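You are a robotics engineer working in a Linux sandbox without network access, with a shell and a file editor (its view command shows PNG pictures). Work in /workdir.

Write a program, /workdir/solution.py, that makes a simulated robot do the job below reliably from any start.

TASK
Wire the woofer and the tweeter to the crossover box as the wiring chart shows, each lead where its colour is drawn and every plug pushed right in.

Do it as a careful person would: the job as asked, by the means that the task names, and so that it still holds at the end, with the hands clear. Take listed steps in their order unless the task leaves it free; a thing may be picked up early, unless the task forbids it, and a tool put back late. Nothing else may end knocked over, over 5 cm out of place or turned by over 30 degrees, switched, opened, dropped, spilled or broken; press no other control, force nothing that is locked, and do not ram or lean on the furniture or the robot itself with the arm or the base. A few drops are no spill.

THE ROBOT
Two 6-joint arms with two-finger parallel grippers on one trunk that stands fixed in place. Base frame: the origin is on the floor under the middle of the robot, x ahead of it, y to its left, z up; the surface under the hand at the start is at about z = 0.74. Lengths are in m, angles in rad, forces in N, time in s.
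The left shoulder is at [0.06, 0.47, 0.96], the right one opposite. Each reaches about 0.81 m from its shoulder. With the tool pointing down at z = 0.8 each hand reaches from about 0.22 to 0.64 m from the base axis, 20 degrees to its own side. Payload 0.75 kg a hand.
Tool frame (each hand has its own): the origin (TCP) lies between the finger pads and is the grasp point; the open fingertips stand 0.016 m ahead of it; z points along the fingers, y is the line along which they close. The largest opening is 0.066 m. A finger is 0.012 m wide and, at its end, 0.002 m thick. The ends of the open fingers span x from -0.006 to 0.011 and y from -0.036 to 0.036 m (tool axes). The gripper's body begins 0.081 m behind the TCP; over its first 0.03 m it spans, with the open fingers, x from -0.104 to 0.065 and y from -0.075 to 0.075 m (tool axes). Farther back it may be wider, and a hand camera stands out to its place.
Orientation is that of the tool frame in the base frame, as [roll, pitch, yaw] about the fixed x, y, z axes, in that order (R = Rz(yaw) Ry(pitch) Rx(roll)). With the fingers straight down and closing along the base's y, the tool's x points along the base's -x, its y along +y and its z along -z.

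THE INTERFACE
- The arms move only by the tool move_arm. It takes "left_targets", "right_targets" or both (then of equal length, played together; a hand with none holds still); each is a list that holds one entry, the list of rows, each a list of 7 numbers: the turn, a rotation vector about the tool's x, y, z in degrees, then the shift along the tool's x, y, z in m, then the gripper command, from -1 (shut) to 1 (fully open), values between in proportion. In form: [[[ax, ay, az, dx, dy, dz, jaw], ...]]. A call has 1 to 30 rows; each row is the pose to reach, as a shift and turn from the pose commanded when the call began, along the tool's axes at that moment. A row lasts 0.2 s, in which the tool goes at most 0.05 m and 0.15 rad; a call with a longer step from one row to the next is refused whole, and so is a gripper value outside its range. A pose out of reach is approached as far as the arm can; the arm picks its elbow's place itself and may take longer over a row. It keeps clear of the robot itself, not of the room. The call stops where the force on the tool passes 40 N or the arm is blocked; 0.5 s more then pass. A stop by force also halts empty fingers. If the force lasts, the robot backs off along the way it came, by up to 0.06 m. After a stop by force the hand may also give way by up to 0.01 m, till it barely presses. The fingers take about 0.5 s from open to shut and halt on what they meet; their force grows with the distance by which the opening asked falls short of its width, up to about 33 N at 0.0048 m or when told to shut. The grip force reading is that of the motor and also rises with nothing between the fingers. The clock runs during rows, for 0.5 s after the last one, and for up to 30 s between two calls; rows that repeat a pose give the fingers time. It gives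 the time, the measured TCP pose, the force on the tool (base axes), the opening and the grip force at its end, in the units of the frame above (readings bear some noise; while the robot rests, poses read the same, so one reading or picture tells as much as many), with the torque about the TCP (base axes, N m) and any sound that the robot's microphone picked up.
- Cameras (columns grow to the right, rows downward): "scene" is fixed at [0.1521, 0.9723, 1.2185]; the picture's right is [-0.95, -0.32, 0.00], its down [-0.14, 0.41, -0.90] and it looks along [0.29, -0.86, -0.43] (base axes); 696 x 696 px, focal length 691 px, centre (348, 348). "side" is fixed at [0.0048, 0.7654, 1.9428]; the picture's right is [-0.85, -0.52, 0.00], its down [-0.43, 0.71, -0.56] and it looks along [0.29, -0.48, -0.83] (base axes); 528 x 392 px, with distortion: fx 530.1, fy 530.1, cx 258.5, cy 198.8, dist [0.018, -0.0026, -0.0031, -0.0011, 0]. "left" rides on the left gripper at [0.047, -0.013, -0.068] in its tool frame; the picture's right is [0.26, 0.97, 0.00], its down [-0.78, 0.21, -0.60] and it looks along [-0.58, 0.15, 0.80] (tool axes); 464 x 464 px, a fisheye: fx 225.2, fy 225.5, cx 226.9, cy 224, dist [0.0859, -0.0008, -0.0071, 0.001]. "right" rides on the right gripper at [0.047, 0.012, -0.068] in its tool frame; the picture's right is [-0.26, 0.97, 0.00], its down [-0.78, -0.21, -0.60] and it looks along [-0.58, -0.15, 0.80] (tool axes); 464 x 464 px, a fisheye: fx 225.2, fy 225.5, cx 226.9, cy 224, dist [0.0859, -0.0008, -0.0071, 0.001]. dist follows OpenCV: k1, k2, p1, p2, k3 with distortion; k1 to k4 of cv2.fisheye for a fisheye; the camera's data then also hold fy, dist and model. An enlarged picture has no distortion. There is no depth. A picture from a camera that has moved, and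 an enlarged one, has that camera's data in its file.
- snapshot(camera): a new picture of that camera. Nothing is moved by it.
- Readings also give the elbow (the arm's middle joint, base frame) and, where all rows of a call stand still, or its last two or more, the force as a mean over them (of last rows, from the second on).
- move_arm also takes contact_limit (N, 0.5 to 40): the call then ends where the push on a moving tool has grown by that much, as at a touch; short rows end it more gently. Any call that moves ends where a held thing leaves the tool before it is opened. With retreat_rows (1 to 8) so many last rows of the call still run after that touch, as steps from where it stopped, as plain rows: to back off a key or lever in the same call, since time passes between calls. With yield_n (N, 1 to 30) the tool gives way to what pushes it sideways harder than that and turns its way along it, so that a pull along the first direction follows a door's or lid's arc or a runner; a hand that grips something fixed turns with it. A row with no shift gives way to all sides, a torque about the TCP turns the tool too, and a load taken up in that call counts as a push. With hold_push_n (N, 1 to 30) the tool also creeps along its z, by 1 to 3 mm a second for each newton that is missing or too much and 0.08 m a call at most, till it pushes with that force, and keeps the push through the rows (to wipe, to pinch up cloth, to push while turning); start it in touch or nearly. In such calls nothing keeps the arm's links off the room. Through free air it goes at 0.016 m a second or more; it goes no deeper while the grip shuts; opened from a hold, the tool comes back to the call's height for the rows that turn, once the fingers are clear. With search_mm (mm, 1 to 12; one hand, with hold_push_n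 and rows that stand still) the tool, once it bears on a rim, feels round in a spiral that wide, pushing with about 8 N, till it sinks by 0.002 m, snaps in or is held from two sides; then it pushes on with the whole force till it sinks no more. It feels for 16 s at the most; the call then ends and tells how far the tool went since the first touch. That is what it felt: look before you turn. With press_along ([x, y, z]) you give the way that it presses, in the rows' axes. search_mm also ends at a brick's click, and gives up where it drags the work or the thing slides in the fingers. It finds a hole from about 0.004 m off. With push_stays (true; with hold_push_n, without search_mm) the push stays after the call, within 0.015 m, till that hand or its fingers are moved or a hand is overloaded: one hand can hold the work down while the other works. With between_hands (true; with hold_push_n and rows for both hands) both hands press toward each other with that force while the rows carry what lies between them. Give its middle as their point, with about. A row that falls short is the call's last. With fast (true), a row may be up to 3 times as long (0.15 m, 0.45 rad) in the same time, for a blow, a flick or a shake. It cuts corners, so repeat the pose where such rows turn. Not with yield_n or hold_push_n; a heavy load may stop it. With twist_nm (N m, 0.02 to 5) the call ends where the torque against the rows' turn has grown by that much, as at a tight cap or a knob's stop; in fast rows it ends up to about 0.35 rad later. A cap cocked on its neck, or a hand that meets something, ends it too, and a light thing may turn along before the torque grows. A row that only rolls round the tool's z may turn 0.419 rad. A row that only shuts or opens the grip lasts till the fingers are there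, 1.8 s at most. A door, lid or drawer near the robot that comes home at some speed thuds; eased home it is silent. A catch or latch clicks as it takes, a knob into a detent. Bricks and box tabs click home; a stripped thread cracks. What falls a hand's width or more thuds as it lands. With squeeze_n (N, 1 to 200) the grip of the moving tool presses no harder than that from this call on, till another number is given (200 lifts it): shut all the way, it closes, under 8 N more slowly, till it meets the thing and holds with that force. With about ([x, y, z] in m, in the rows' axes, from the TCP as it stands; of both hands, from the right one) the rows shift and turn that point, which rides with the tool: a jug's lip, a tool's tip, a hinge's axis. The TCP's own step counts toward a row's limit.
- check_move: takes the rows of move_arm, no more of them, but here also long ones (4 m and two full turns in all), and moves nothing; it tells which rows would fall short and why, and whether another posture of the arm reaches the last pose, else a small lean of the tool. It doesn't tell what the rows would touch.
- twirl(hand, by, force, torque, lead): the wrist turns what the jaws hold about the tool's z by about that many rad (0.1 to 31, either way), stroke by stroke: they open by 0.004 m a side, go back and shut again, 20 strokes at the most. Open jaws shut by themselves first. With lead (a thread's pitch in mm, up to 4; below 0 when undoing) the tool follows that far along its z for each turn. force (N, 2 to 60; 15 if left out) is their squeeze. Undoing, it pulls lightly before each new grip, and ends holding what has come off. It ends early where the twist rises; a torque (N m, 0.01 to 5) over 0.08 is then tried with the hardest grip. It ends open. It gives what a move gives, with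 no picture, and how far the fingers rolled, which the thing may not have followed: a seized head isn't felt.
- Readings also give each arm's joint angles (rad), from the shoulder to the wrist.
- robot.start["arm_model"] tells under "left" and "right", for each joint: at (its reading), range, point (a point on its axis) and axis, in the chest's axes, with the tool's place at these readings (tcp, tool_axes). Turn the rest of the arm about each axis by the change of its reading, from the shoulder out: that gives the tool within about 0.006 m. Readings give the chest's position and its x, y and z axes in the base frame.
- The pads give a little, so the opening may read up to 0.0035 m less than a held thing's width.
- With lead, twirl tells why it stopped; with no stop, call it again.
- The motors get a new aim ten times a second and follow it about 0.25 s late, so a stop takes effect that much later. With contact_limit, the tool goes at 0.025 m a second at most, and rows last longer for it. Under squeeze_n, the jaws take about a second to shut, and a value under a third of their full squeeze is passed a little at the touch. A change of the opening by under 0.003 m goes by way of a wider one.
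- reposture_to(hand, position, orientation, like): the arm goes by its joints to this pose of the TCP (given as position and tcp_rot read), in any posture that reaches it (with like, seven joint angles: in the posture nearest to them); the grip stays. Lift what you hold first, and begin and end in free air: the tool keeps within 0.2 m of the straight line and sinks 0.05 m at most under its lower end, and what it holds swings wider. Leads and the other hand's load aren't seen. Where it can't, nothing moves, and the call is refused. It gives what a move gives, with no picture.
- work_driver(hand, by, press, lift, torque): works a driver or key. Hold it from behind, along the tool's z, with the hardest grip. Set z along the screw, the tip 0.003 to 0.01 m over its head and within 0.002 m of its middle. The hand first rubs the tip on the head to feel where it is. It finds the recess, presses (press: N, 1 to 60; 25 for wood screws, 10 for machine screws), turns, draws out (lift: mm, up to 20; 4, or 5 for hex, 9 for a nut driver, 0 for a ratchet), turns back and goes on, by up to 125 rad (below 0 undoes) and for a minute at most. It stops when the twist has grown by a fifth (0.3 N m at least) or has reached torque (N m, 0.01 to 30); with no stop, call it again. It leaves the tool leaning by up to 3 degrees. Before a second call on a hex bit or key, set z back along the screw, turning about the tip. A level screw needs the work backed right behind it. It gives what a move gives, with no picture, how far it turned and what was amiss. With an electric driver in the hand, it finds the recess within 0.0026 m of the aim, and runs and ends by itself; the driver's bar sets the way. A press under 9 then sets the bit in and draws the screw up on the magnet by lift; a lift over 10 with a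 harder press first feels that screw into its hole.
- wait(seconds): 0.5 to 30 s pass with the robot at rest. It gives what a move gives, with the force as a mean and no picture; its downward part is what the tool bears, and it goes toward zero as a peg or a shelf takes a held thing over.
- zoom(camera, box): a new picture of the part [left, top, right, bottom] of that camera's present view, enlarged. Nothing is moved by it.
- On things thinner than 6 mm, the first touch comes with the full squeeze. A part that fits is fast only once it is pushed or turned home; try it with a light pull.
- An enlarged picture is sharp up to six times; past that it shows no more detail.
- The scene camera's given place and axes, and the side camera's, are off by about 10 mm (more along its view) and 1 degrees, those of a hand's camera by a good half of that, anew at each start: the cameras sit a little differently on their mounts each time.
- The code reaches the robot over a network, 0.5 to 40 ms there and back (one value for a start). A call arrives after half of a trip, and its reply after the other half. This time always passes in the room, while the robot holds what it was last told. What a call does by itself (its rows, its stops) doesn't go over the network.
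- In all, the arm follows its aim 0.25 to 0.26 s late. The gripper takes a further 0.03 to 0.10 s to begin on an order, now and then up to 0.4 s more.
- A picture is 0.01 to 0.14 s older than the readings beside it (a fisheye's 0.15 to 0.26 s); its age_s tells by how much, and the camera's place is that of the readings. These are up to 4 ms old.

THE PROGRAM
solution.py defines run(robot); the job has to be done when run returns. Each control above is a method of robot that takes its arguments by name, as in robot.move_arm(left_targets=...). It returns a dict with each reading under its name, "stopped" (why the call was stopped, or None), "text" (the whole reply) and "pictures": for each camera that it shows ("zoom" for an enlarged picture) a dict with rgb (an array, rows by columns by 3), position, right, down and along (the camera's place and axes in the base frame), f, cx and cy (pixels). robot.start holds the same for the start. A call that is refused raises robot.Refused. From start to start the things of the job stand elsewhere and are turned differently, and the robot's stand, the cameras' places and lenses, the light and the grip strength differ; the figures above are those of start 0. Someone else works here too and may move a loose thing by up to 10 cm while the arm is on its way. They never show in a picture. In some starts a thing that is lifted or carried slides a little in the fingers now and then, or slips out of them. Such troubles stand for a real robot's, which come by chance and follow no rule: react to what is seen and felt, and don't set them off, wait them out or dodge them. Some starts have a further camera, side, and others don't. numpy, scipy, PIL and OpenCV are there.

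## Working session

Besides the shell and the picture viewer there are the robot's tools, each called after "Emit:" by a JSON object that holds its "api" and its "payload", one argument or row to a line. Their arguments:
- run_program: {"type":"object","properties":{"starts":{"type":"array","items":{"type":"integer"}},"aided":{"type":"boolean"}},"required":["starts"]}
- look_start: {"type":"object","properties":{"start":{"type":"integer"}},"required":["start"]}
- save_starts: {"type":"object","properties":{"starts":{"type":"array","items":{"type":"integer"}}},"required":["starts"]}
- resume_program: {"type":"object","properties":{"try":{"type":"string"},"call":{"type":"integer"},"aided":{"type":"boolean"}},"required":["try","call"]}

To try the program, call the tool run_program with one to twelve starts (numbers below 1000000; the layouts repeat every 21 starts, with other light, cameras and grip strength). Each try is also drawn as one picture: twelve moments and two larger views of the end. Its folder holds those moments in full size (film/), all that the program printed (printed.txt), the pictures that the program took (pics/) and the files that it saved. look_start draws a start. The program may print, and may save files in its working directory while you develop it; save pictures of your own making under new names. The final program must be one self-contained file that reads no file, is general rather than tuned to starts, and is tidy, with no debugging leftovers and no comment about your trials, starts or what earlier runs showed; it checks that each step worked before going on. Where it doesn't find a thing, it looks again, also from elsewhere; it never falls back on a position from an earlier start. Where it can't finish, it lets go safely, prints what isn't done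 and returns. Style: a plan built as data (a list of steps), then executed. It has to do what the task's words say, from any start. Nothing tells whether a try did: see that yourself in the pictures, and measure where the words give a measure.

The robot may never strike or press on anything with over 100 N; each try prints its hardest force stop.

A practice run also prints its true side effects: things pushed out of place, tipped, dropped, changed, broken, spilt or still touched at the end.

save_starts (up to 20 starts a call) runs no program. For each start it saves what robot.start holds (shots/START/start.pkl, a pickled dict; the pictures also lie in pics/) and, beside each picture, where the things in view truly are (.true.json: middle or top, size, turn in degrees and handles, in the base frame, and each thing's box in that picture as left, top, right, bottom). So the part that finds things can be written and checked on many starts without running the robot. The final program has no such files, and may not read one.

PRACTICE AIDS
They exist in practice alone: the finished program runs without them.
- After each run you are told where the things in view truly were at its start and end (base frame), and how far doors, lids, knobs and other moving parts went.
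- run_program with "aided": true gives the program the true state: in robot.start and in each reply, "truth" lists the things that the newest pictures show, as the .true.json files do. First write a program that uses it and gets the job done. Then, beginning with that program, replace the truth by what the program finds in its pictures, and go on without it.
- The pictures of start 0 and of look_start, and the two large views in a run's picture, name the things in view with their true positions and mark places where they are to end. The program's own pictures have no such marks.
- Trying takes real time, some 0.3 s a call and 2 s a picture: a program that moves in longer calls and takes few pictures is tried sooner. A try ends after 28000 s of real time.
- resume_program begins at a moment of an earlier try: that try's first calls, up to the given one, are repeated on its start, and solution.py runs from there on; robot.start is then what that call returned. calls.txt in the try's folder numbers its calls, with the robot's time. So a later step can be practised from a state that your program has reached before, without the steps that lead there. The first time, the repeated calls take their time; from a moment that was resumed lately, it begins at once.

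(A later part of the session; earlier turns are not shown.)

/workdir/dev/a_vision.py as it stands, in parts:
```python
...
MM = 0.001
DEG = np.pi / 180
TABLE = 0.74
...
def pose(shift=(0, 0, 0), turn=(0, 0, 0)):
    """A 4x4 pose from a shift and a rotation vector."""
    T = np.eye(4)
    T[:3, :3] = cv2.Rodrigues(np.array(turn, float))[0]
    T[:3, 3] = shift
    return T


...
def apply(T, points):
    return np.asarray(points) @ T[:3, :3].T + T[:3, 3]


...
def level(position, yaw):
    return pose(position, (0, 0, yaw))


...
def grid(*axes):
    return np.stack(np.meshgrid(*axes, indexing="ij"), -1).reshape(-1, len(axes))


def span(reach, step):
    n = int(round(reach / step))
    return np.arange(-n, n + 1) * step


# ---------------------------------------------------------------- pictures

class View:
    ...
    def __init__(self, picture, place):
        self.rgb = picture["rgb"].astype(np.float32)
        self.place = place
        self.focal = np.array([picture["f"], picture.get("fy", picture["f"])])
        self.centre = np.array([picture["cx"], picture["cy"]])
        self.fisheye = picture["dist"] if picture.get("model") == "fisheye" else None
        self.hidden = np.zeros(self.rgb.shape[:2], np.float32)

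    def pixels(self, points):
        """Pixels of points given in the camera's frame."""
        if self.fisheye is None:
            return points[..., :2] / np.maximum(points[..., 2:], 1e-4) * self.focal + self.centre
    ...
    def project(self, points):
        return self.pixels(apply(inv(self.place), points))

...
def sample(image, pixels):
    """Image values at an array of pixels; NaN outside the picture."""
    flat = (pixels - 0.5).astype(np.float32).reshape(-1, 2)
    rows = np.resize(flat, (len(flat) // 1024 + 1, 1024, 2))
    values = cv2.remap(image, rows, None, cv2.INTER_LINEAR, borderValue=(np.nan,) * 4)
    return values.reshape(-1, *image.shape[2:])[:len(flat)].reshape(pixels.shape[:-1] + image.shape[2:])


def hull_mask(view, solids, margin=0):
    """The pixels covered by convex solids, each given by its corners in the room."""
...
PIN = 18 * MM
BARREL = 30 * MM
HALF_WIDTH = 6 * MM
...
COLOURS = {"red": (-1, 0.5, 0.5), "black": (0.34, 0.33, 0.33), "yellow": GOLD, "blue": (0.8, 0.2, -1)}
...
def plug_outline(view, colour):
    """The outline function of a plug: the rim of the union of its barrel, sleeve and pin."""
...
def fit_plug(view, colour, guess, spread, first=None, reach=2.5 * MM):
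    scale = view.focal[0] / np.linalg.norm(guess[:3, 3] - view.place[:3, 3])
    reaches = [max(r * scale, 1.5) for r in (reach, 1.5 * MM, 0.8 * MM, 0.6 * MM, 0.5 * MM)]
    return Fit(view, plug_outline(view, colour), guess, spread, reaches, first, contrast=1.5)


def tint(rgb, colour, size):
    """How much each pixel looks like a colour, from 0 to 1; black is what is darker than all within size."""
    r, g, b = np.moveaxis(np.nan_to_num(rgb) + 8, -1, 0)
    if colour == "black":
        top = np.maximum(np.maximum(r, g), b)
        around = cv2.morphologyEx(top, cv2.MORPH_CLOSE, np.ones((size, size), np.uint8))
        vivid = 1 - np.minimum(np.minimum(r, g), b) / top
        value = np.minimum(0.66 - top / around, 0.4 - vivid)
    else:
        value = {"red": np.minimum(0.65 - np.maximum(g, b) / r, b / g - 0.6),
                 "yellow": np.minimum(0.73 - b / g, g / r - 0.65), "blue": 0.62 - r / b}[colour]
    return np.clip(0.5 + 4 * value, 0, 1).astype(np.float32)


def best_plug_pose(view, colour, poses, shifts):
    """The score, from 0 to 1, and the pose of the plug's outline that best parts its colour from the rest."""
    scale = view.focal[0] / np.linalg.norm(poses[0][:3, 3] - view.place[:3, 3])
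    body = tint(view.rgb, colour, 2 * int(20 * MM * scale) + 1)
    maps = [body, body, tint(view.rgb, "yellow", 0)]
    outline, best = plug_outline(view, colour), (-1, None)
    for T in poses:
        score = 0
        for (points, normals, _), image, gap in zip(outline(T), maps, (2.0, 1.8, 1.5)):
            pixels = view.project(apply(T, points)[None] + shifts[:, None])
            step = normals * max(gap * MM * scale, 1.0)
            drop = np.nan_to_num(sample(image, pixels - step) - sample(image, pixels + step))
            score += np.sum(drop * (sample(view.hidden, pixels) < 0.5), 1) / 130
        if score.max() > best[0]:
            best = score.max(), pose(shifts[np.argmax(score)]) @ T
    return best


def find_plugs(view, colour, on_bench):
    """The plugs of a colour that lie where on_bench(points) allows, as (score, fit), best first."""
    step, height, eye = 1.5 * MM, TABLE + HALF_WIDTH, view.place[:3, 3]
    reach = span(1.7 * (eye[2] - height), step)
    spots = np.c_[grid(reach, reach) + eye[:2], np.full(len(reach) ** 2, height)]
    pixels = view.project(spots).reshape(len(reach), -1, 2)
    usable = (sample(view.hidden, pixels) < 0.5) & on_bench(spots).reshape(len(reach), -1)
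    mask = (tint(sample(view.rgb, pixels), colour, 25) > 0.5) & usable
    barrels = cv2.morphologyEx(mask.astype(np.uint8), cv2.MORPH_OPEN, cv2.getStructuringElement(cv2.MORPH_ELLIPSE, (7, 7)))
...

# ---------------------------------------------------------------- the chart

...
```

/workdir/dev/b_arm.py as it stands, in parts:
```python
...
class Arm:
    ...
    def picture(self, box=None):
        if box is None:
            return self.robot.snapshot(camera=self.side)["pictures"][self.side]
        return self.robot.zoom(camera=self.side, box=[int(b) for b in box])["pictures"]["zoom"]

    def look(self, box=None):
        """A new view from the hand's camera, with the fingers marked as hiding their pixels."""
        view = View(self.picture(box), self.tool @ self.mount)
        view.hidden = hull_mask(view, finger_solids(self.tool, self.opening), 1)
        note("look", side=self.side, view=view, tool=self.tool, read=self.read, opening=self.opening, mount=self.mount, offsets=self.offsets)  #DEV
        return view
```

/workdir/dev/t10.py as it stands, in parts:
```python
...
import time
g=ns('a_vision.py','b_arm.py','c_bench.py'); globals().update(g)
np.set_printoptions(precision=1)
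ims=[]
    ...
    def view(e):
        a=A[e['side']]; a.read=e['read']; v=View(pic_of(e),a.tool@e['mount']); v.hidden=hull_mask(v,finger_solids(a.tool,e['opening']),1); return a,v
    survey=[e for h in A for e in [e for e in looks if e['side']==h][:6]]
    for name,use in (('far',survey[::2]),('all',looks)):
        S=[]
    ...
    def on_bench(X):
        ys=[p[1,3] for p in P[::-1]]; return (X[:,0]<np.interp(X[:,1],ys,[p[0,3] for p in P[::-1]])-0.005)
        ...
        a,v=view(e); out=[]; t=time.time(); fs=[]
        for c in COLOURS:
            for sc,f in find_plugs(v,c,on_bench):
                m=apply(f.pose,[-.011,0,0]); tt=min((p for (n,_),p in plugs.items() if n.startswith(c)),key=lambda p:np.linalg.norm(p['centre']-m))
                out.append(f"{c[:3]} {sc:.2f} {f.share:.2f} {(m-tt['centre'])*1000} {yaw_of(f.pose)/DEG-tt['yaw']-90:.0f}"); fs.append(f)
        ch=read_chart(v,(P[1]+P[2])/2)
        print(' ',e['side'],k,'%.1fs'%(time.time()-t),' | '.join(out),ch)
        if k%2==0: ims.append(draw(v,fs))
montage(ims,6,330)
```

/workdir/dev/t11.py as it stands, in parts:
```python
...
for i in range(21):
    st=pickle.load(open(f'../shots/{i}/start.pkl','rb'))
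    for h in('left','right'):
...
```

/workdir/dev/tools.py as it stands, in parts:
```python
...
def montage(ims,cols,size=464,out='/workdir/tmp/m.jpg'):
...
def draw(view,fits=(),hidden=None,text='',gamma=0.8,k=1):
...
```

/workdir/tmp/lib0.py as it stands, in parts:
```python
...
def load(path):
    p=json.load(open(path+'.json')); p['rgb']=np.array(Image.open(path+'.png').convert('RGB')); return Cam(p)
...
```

View /workdir/tmp/m.jpg

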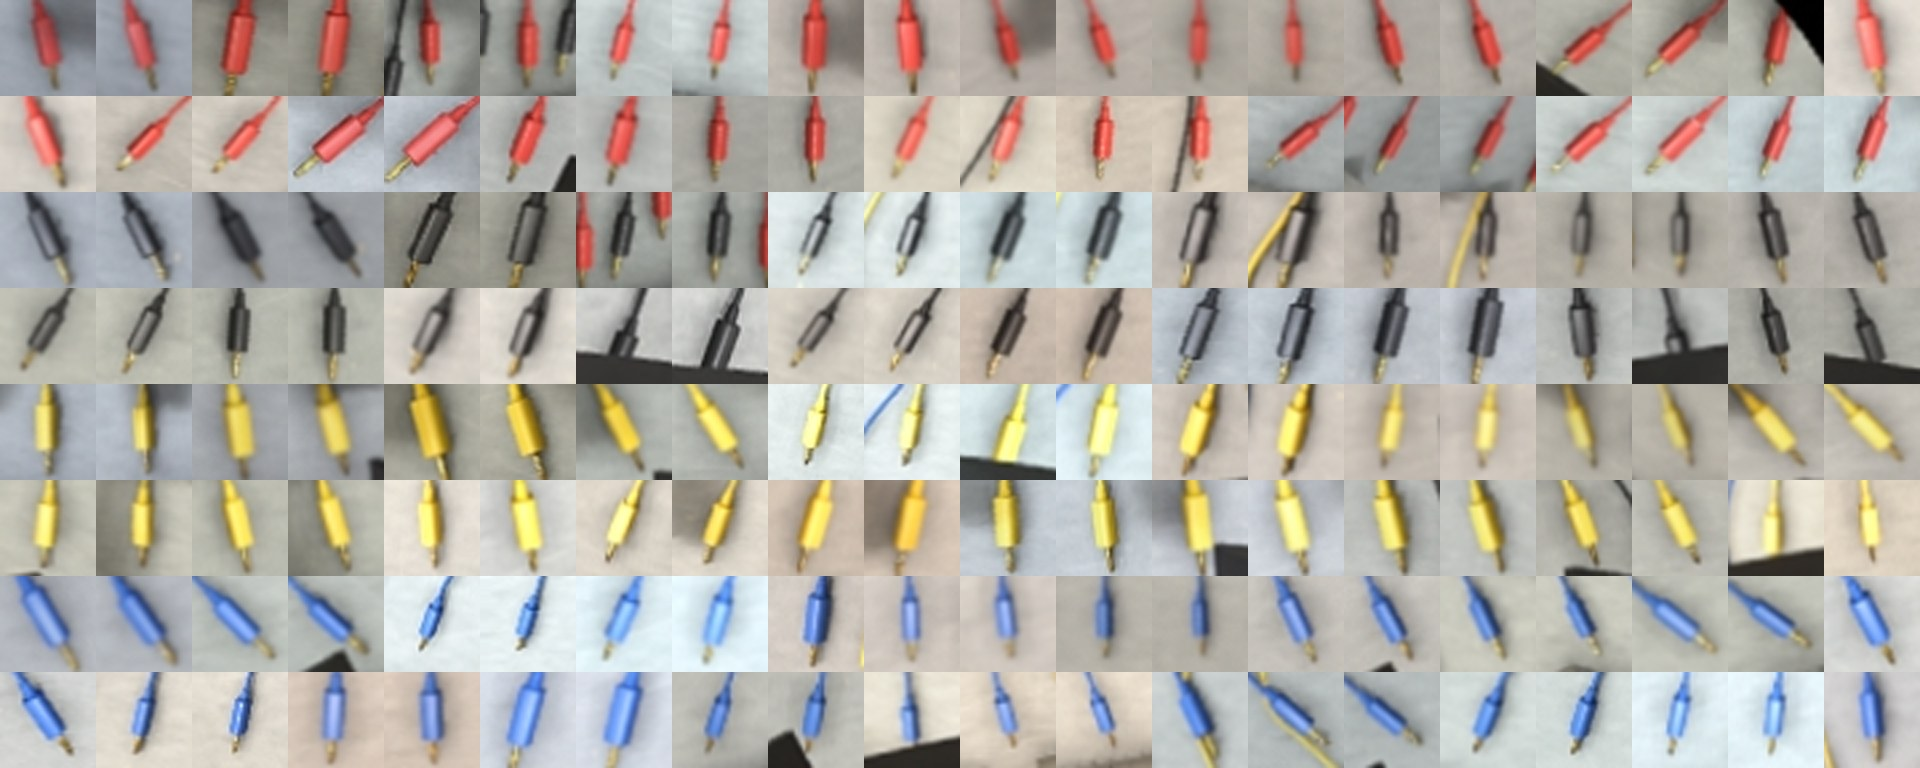

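```bash
cd /workdir/dev; python3 - <<'E'
import pickle,numpy as np
for i in (0,3,8,12):
    st=pickle.load(open(f'../shots/{i}/start.pkl','rb'))
    for h in('left','right'):
        p=st['pictures'][h]; y,x=np.nonzero(p['rgb'].max(2)>40); r=np.hypot(x-p['cx'],y-p['cy']); print(r.max()/p['f'],p['f'],p['dist'][0])
s=open('a_vision.py').read()
s=s.replace('''        self.rgb = picture["rgb"].astype(np.float32)
''','''        rgb = picture["rgb"].astype(np.float32)
        lit = rgb[rgb[..., 1] >= np.percentile(rgb[..., 1], 55)] + 1
        self.rgb = rgb / np.median(lit / lit[:, 1:2], 0)
''')
s=s.replace('''        self.hidden = np.zeros(self.rgb.shape[:2], np.float32)
''','''        self.hidden = np.zeros(self.rgb.shape[:2], np.float32)
        if self.fisheye is not None:
            rows, columns = np.indices(self.hidden.shape)
            self.hidden[np.hypot(columns - self.centre[0], rows - self.centre[1]) > 1.12 * self.focal[0]] = 1
''')
i=s.index("def tint("); j=s.index("# ---------------------------------------------------------------- the chart")
s=s[:i]+'''def tint(rgb, colour, size):
    """How much each pixel looks like a colour, from 0 to 1; black is what is darker than all within size."""
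    r, g, b = np.moveaxis(np.nan_to_num(rgb) + 8, -1, 0)
    if colour == "black":
        top = np.maximum(np.maximum(r, g), b)
        around = cv2.morphologyEx(top, cv2.MORPH_CLOSE, np.ones((size, size), np.uint8))
        value = np.minimum(0.75 - top / around, np.minimum(np.minimum(r, g), b) / top - 0.68)
    elif colour == "red":
        value = np.minimum(0.74 - np.maximum(g, b) / r, b / g - 0.65)
    elif colour == "yellow":
        value = np.minimum(0.8 - b / g, g / r - 0.66)
    else:
        value = 0.78 - r / b
    return np.clip(0.5 + 5 * value, 0, 1).astype(np.float32)


def best_plug_pose(view, colour, poses, shifts):
    """The score, up to about 1, and the pose at which a plug's outline best parts its colour from the rest."""
    scale = view.focal[0] / np.linalg.norm(poses[0][:3, 3] - view.place[:3, 3])
    body = tint(view.rgb, colour, 2 * int(18 * MM * scale) + 1)
    maps = [body, body, tint(view.rgb, "yellow", 0)]
    outline, best = plug_outline(view, colour), (-1, None)
    fan = np.c_[grid(np.arange(0, 12, 3), span(6, 1.5)), np.zeros(36)].reshape(4, 9, 3) * MM
    for T in poses:
        score = 0
        for (points, normals, _), image, gap in zip(outline(T), maps, (2.0, 1.8, 1.5)):
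            pixels = view.project(apply(T, points)[None] + shifts[:, None])
            step = normals * max(gap * MM * scale, 1.0)
            drop = np.nan_to_num(sample(image, pixels - step) - sample(image, pixels + step))
            score += np.sum(drop * (sample(view.hidden, pixels) < 0.5), 1) / 130
        T = pose(shifts[np.argmax(score)]) @ T
        behind, ahead = (np.nan_to_num(sample(body, view.project(apply(T, fan + [x, 0, 0])))).max(1).mean()
                         for x in (-56 * MM, PIN + 8 * MM))
        if score.max() + 0.15 * (behind - ahead) > best[0]:
            best = score.max() + 0.15 * (behind - ahead), T
    return best


def find_plugs(view, colours, on_bench):
    """The plugs that lie where on_bench(points) allows, as (colour, score, fit)."""
    step, height, eye = 1.5 * MM, TABLE + HALF_WIDTH, view.place[:3, 3]
    reach = span(1.5 * (eye[2] - height), step)
    spots = np.c_[grid(reach, reach) + eye[:2], np.full(len(reach) ** 2, height)]
    pixels = view.project(spots).reshape(len(reach), -1, 2)
    usable = (sample(view.hidden, pixels) < 0.5) & on_bench(spots).reshape(len(reach), -1)
    from_above, found = sample(view.rgb, pixels), []
    shifts = grid(span(6 * MM, 1.5 * MM), span(6 * MM, 1.5 * MM), [0])
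    for colour in colours:
        mask = ((tint(from_above, colour, 25) > 0.5) & usable).astype(np.uint8)
        mask = cv2.morphologyEx(mask, cv2.MORPH_CLOSE, np.ones((3, 3), np.uint8))
        mask = cv2.morphologyEx(mask, cv2.MORPH_OPEN, cv2.getStructuringElement(cv2.MORPH_ELLIPSE, (7, 7)))
        count, labels = cv2.connectedComponents(mask)
        for label in range(1, count):
            blob = spots[labels.ravel() == label]
            if not 120e-6 < len(blob) * step ** 2 < 1400e-6:
                continue
            longest = np.linalg.eigh(np.cov(blob[:, :2].T))[1][:, 1]
            yaws = np.arctan2(longest[1], longest[0]) + np.r_[span(30, 7.5), 180 + span(30, 7.5)] * DEG
            poses = [level(blob.mean(0), yaw) @ pose((BARREL / 2, 0, 0)) for yaw in yaws]
            score, guess = best_plug_pose(view, colour, poses, shifts)
            if score > 0.4:
                spread = [5 * MM, 5 * MM, 2 * MM, 3 * DEG, 2 * DEG, 10 * DEG]
                found.append((colour, score, fit_plug(view, colour, guess, spread)))
    return found


'''+s[j:]
open('a_vision.py','w').write(s)
s=open('b_arm.py').read()
s=s.replace("view.hidden = hull_mask(","view.hidden += hull_mask(")
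open('b_arm.py','w').write(s)
s=open('t10.py').read()
s=s.replace("v.hidden=hull","v.hidden+=hull").replace('''        for c in COLOURS:
            for sc,f in find_plugs(v,c,on_bench):''','''        if 1:
            for c,sc,f in find_plugs(v,COLOURS,on_bench):''').replace("(('far',survey[::2]),('all',looks))","(('near',[e for e in looks if e['pic']['f']>300]),)").replace("-0.005)","-0.005)&(abs(X[:,1])<0.62)")
s=s.replace("{(m-tt['centre'])*1000} {yaw","{np.linalg.norm(m-tt['centre'])*1000:.0f} {yaw")
s=s.replace("        if k%2==0: ims.append(draw(v,fs))","""        if k in(4,5,10,11):
            across, up = span(0.24, MM)[::-1], np.arange(0.03, 0.35, MM)
            spots = apply((P[1]+P[2])/2, np.insert(grid(up, across)[:, ::-1], 0, 0.25, axis=1))
            ims.append(np.nan_to_num(sample(v.rgb,v.project(spots).reshape(len(up), len(across), 2)))[::-1])""").replace("montage(ims,6,330)","montage(ims,4,481)")
open('t10.py','w').write(s)
E
python3 t10.py
```

```text
1.2311971345122787 225.2 0.0859
1.233470812117442 225.2 0.0859
1.230803094574879 225.2 0.0859
1.2334756078478466 225.2 0.0859
1.227492020490324 225.2 0.0859
1.233470812117442 225.2 0.0859
1.2311971345122787 225.2 0.0859
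1.2310946321948264 225.2 0.0859
1 near 20 3.0s [array([  0. ,  14.9, -15.3, -38.2,  15. ,   8.1]), array([  0. ,  -7.8,  10.6,  56.4, -11. , -11.4])]
    [array([3.1, 3.3, 1. ]), array([3.3, 1.7, 0.9]), array([-6. ,  6.4,  0.7]), array([-4.1,  6.2,  0.3])]
  left 0 1.9s red 0.85 0.82 6 1 | red 0.88 0.78 7 2 | bla 0.45 0.85 9 1 | bla 0.54 0.66 10 -1 None
  left 1 1.4s red 0.76 0.81 6 0 | bla 0.41 0.61 9 2 | bla 0.40 0.29 378 -70 None
  left 2 1.5s red 0.87 0.83 5 1 | red 0.73 0.74 7 1 | bla 0.61 0.72 7 -0 | bla 0.58 0.95 6 1 None
  left 3 1.3s red 0.76 0.97 5 1 | red 0.65 0.81 7 2 | bla 0.55 0.60 7 1 | bla 0.48 0.67 6 -0 None
  left 4 2.1s red 0.81 0.87 4 0 | red 0.74 0.77 6 1 | bla 0.77 0.99 6 1 | bla 0.63 0.91 5 1 | yel 0.79 0.92 9 1 | yel 0.76 0.90 10 0 None
  left 5 1.9s red 0.75 0.68 5 -3 | red 0.64 0.69 5 -3 | bla 0.73 0.85 6 2 | bla 0.52 0.83 5 -0 | yel 0.64 0.81 9 1 | yel 0.56 0.83 11 -0 None
  right 6 1.3s yel 0.71 0.47 9 -2 | blu 0.75 0.56 9 -1 | blu 0.73 0.75 9 1 None
  right 7 1.6s yel 0.62 0.84 9 -0 | yel 0.64 0.60 9 1 | blu 0.58 0.51 10 -1 | blu 0.60 0.72 9 1 None
  right 8 1.5s yel 0.71 0.66 9 -2 | yel 0.71 0.75 9 1 | blu 0.86 0.90 7 0 | blu 0.84 0.61 7 0 None
  right 9 1.9s bla 0.40 0.38 316 146 | yel 0.58 0.55 8 1 | yel 0.52 0.75 8 1 | blu 0.67 0.74 8 -1 | blu 0.60 0.71 7 -1 None
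  right 10 3.1s red 0.77 0.71 10 2 | bla 0.67 0.83 10 -0 | bla 0.56 0.76 11 -0 | yel 0.84 0.88 9 1 | yel 0.70 0.78 8 0 | blu 0.86 0.65 7 -0 | blu 0.82 0.61 7 3 None
  right 11 3.2s red 0.81 0.78 10 1 | red 0.74 0.60 9 2 | bla 0.66 0.84 11 0 | bla 0.61 0.83 10 3 | yel 0.55 0.76 9 2 | yel 0.53 0.75 8 -1 | blu 0.76 0.50 8 3 | blu 0.73 0.48 7 1 None
8 near 16 1.7s [array([  0. ,   0.4,   5.2, -20. , -37.7,  -6.9]), array([ -0. ,   8.3, -12. , -11.6, -13.6, -28.3])]
    [array([5.6, 5.2, 0.3]), array([6.7, 3.3, 0.4]), array([6.9, 5.4, 0.5]), array([ 7.2, -3.6, -0.8])]
  left 0 1.6s red 0.88 0.89 6 0 | red 0.93 0.90 5 0 | bla 0.61 0.85 8 1 | bla 0.60 0.81 7 -0 None
  left 1 1.1s red 0.79 0.94 6 -0 | red 0.79 0.75 5 1 | bla 0.55 0.66 7 1 None
  left 2 2.2s red 0.95 0.88 6 -0 | red 0.89 0.74 6 0 | bla 0.67 0.87 7 0 | bla 0.83 0.94 6 0 | yel 0.76 0.82 9 0 | yel 0.81 0.81 9 0 None
  left 3 1.7s red 0.92 0.71 7 -2 | red 0.82 0.76 6 2 | bla 0.55 0.74 7 -1 | bla 0.77 0.82 6 -1 | yel 0.67 0.79 8 2 | yel 0.76 0.81 9 -0 None
  left 4 1.7s red 0.66 0.69 6 1 | red 0.64 0.68 5 -7 | bla 0.73 0.98 6 1 | bla 0.70 0.94 5 1 | yel 0.82 0.81 7 0 | yel 0.71 0.83 8 1 | blu 0.76 0.85 9 2 ('red', 'black', 'red', 'black', 'yellow', 'blue', 'blue', 'yellow')
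  left 5 2.2s red 0.92 0.63 6 -3 | red 0.87 0.66 5 -7 | bla 0.65 0.81 7 3 | bla 0.67 0.81 5 -1 | yel 0.59 0.74 8 1 | yel 0.61 0.87 8 0 | blu 0.63 0.89 8 2 ('red', 'black', 'red', 'black', 'yellow', 'blue', 'blue', 'yellow')
  right 6 1.9s bla 0.49 0.36 748 190 None
  right 7 2.4s bla 0.49 0.49 748 189 | yel 0.77 0.63 12 -3 | blu 0.76 0.85 11 -2 | blu 0.73 0.74 12 -6 None
  right 8 2.1s yel 0.76 0.62 11 -5 | yel 0.70 0.63 14 -7 | blu 0.78 0.70 9 -2 | blu 0.91 0.64 10 -2 None
  right 9 2.0s yel 0.74 0.68 14 0 | yel 0.70 0.61 12 -6 | blu 0.86 0.75 9 -1 | blu 0.83 0.64 10 -1 None
  right 10 1.5s bla 0.60 0.88 13 -2 | yel 0.67 0.81 12 -1 | yel 0.77 0.84 9 -2 | blu 0.85 0.90 7 -1 | blu 0.91 0.90 8 -1 None
  right 11 1.4s bla 0.64 0.77 13 -1 | yel 0.60 0.76 12 -0 | yel 0.58 0.85 8 -0 | blu 0.72 0.88 6 -1 | blu 0.73 0.81 8 -2 None
16 near 20 3.5s [array([ 25. ,   3.9,  -2.6, -47.3,   6.9,  34.3]), array([-12. ,  -8.5,   6.5,  48.8,  25.2,  -2.9])]
    [array([-4.5, -1.8,  0.1]), array([-5.4, -1.8, -0.6]), array([-6.1,  0.4, -0.6]), array([-6.4, -1.2, -0.2])]
  left 0 1.4s red 0.90 0.75 5 -1 | red 0.83 0.74 6 -1 None
  left 1 1.6s red 0.77 0.77 6 -1 | bla 0.47 0.56 482 -118 None
  left 2 1.7s red 0.89 0.85 5 -0 | red 0.84 0.78 5 -1 | bla 0.61 0.80 7 -1 | bla 0.56 0.73 8 1 | bla 0.40 0.45 490 -117 None
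  left 3 1.4s red 0.75 0.76 6 -2 | red 0.71 0.70 6 -1 | bla 0.47 0.51 6 1 None
  left 4 2.4s red 0.75 0.71 6 0 | red 0.79 0.86 6 -1 | bla 0.64 0.91 7 -1 | bla 0.63 0.90 9 -1 | bla 0.42 0.39 136 -123 | yel 0.76 0.64 10 2 | yel 0.56 0.71 11 4 None
  left 5 2.1s red 0.62 0.65 7 -4 | red 0.57 0.79 7 1 | bla 0.60 0.52 6 -1 | bla 0.55 0.49 9 -3 | bla 0.40 0.60 135 -126 | yel 0.67 0.68 10 -2 None
  right 6 1.7s yel 0.66 0.54 9 -5 | yel 0.65 0.60 10 -4 | blu 0.71 0.76 11 0 | blu 0.69 0.71 11 -1 None
  right 7 1.4s bla 0.44 0.89 7 1 | yel 0.59 0.57 9 -0 | yel 0.54 0.61 9 -7 | blu 0.49 0.82 11 1 | blu 0.51 0.78 11 -3 None
  right 8 1.5s bla 0.49 0.92 8 -0 | yel 0.65 0.75 9 -0 | yel 0.65 0.75 10 -1 | blu 0.74 0.50 10 4 | blu 0.72 0.43 11 2 None
  right 9 1.7s red 0.65 0.74 6 -1 | bla 0.52 0.93 6 1 | bla 0.55 0.94 8 0 | yel 0.49 0.73 11 -0 | yel 0.48 0.68 13 1 | blu 0.56 0.56 10 7 | blu 0.60 0.49 11 -3 None
  right 10 2.1s red 0.66 0.46 11 -1 | bla 0.62 0.94 9 -1 | bla 0.56 0.84 10 -0 | yel 0.67 0.63 10 2 | yel 0.68 0.50 10 2 | blu 0.71 0.48 11 3 | blu 0.65 0.48 12 -5 None
  right 11 2.6s red 0.69 0.81 9 -1 | red 0.57 0.50 9 -2 | bla 0.41 0.25 166 -69 | bla 0.57 0.93 8 -1 | bla 0.44 0.67 9 0 | bla 0.45 0.47 168 -129 | yel 0.53 0.58 19 7 | yel 0.56 0.53 14 6 | blu 0.63 0.54 10 -5 | blu 0.59 0.59 11 -4 None
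```

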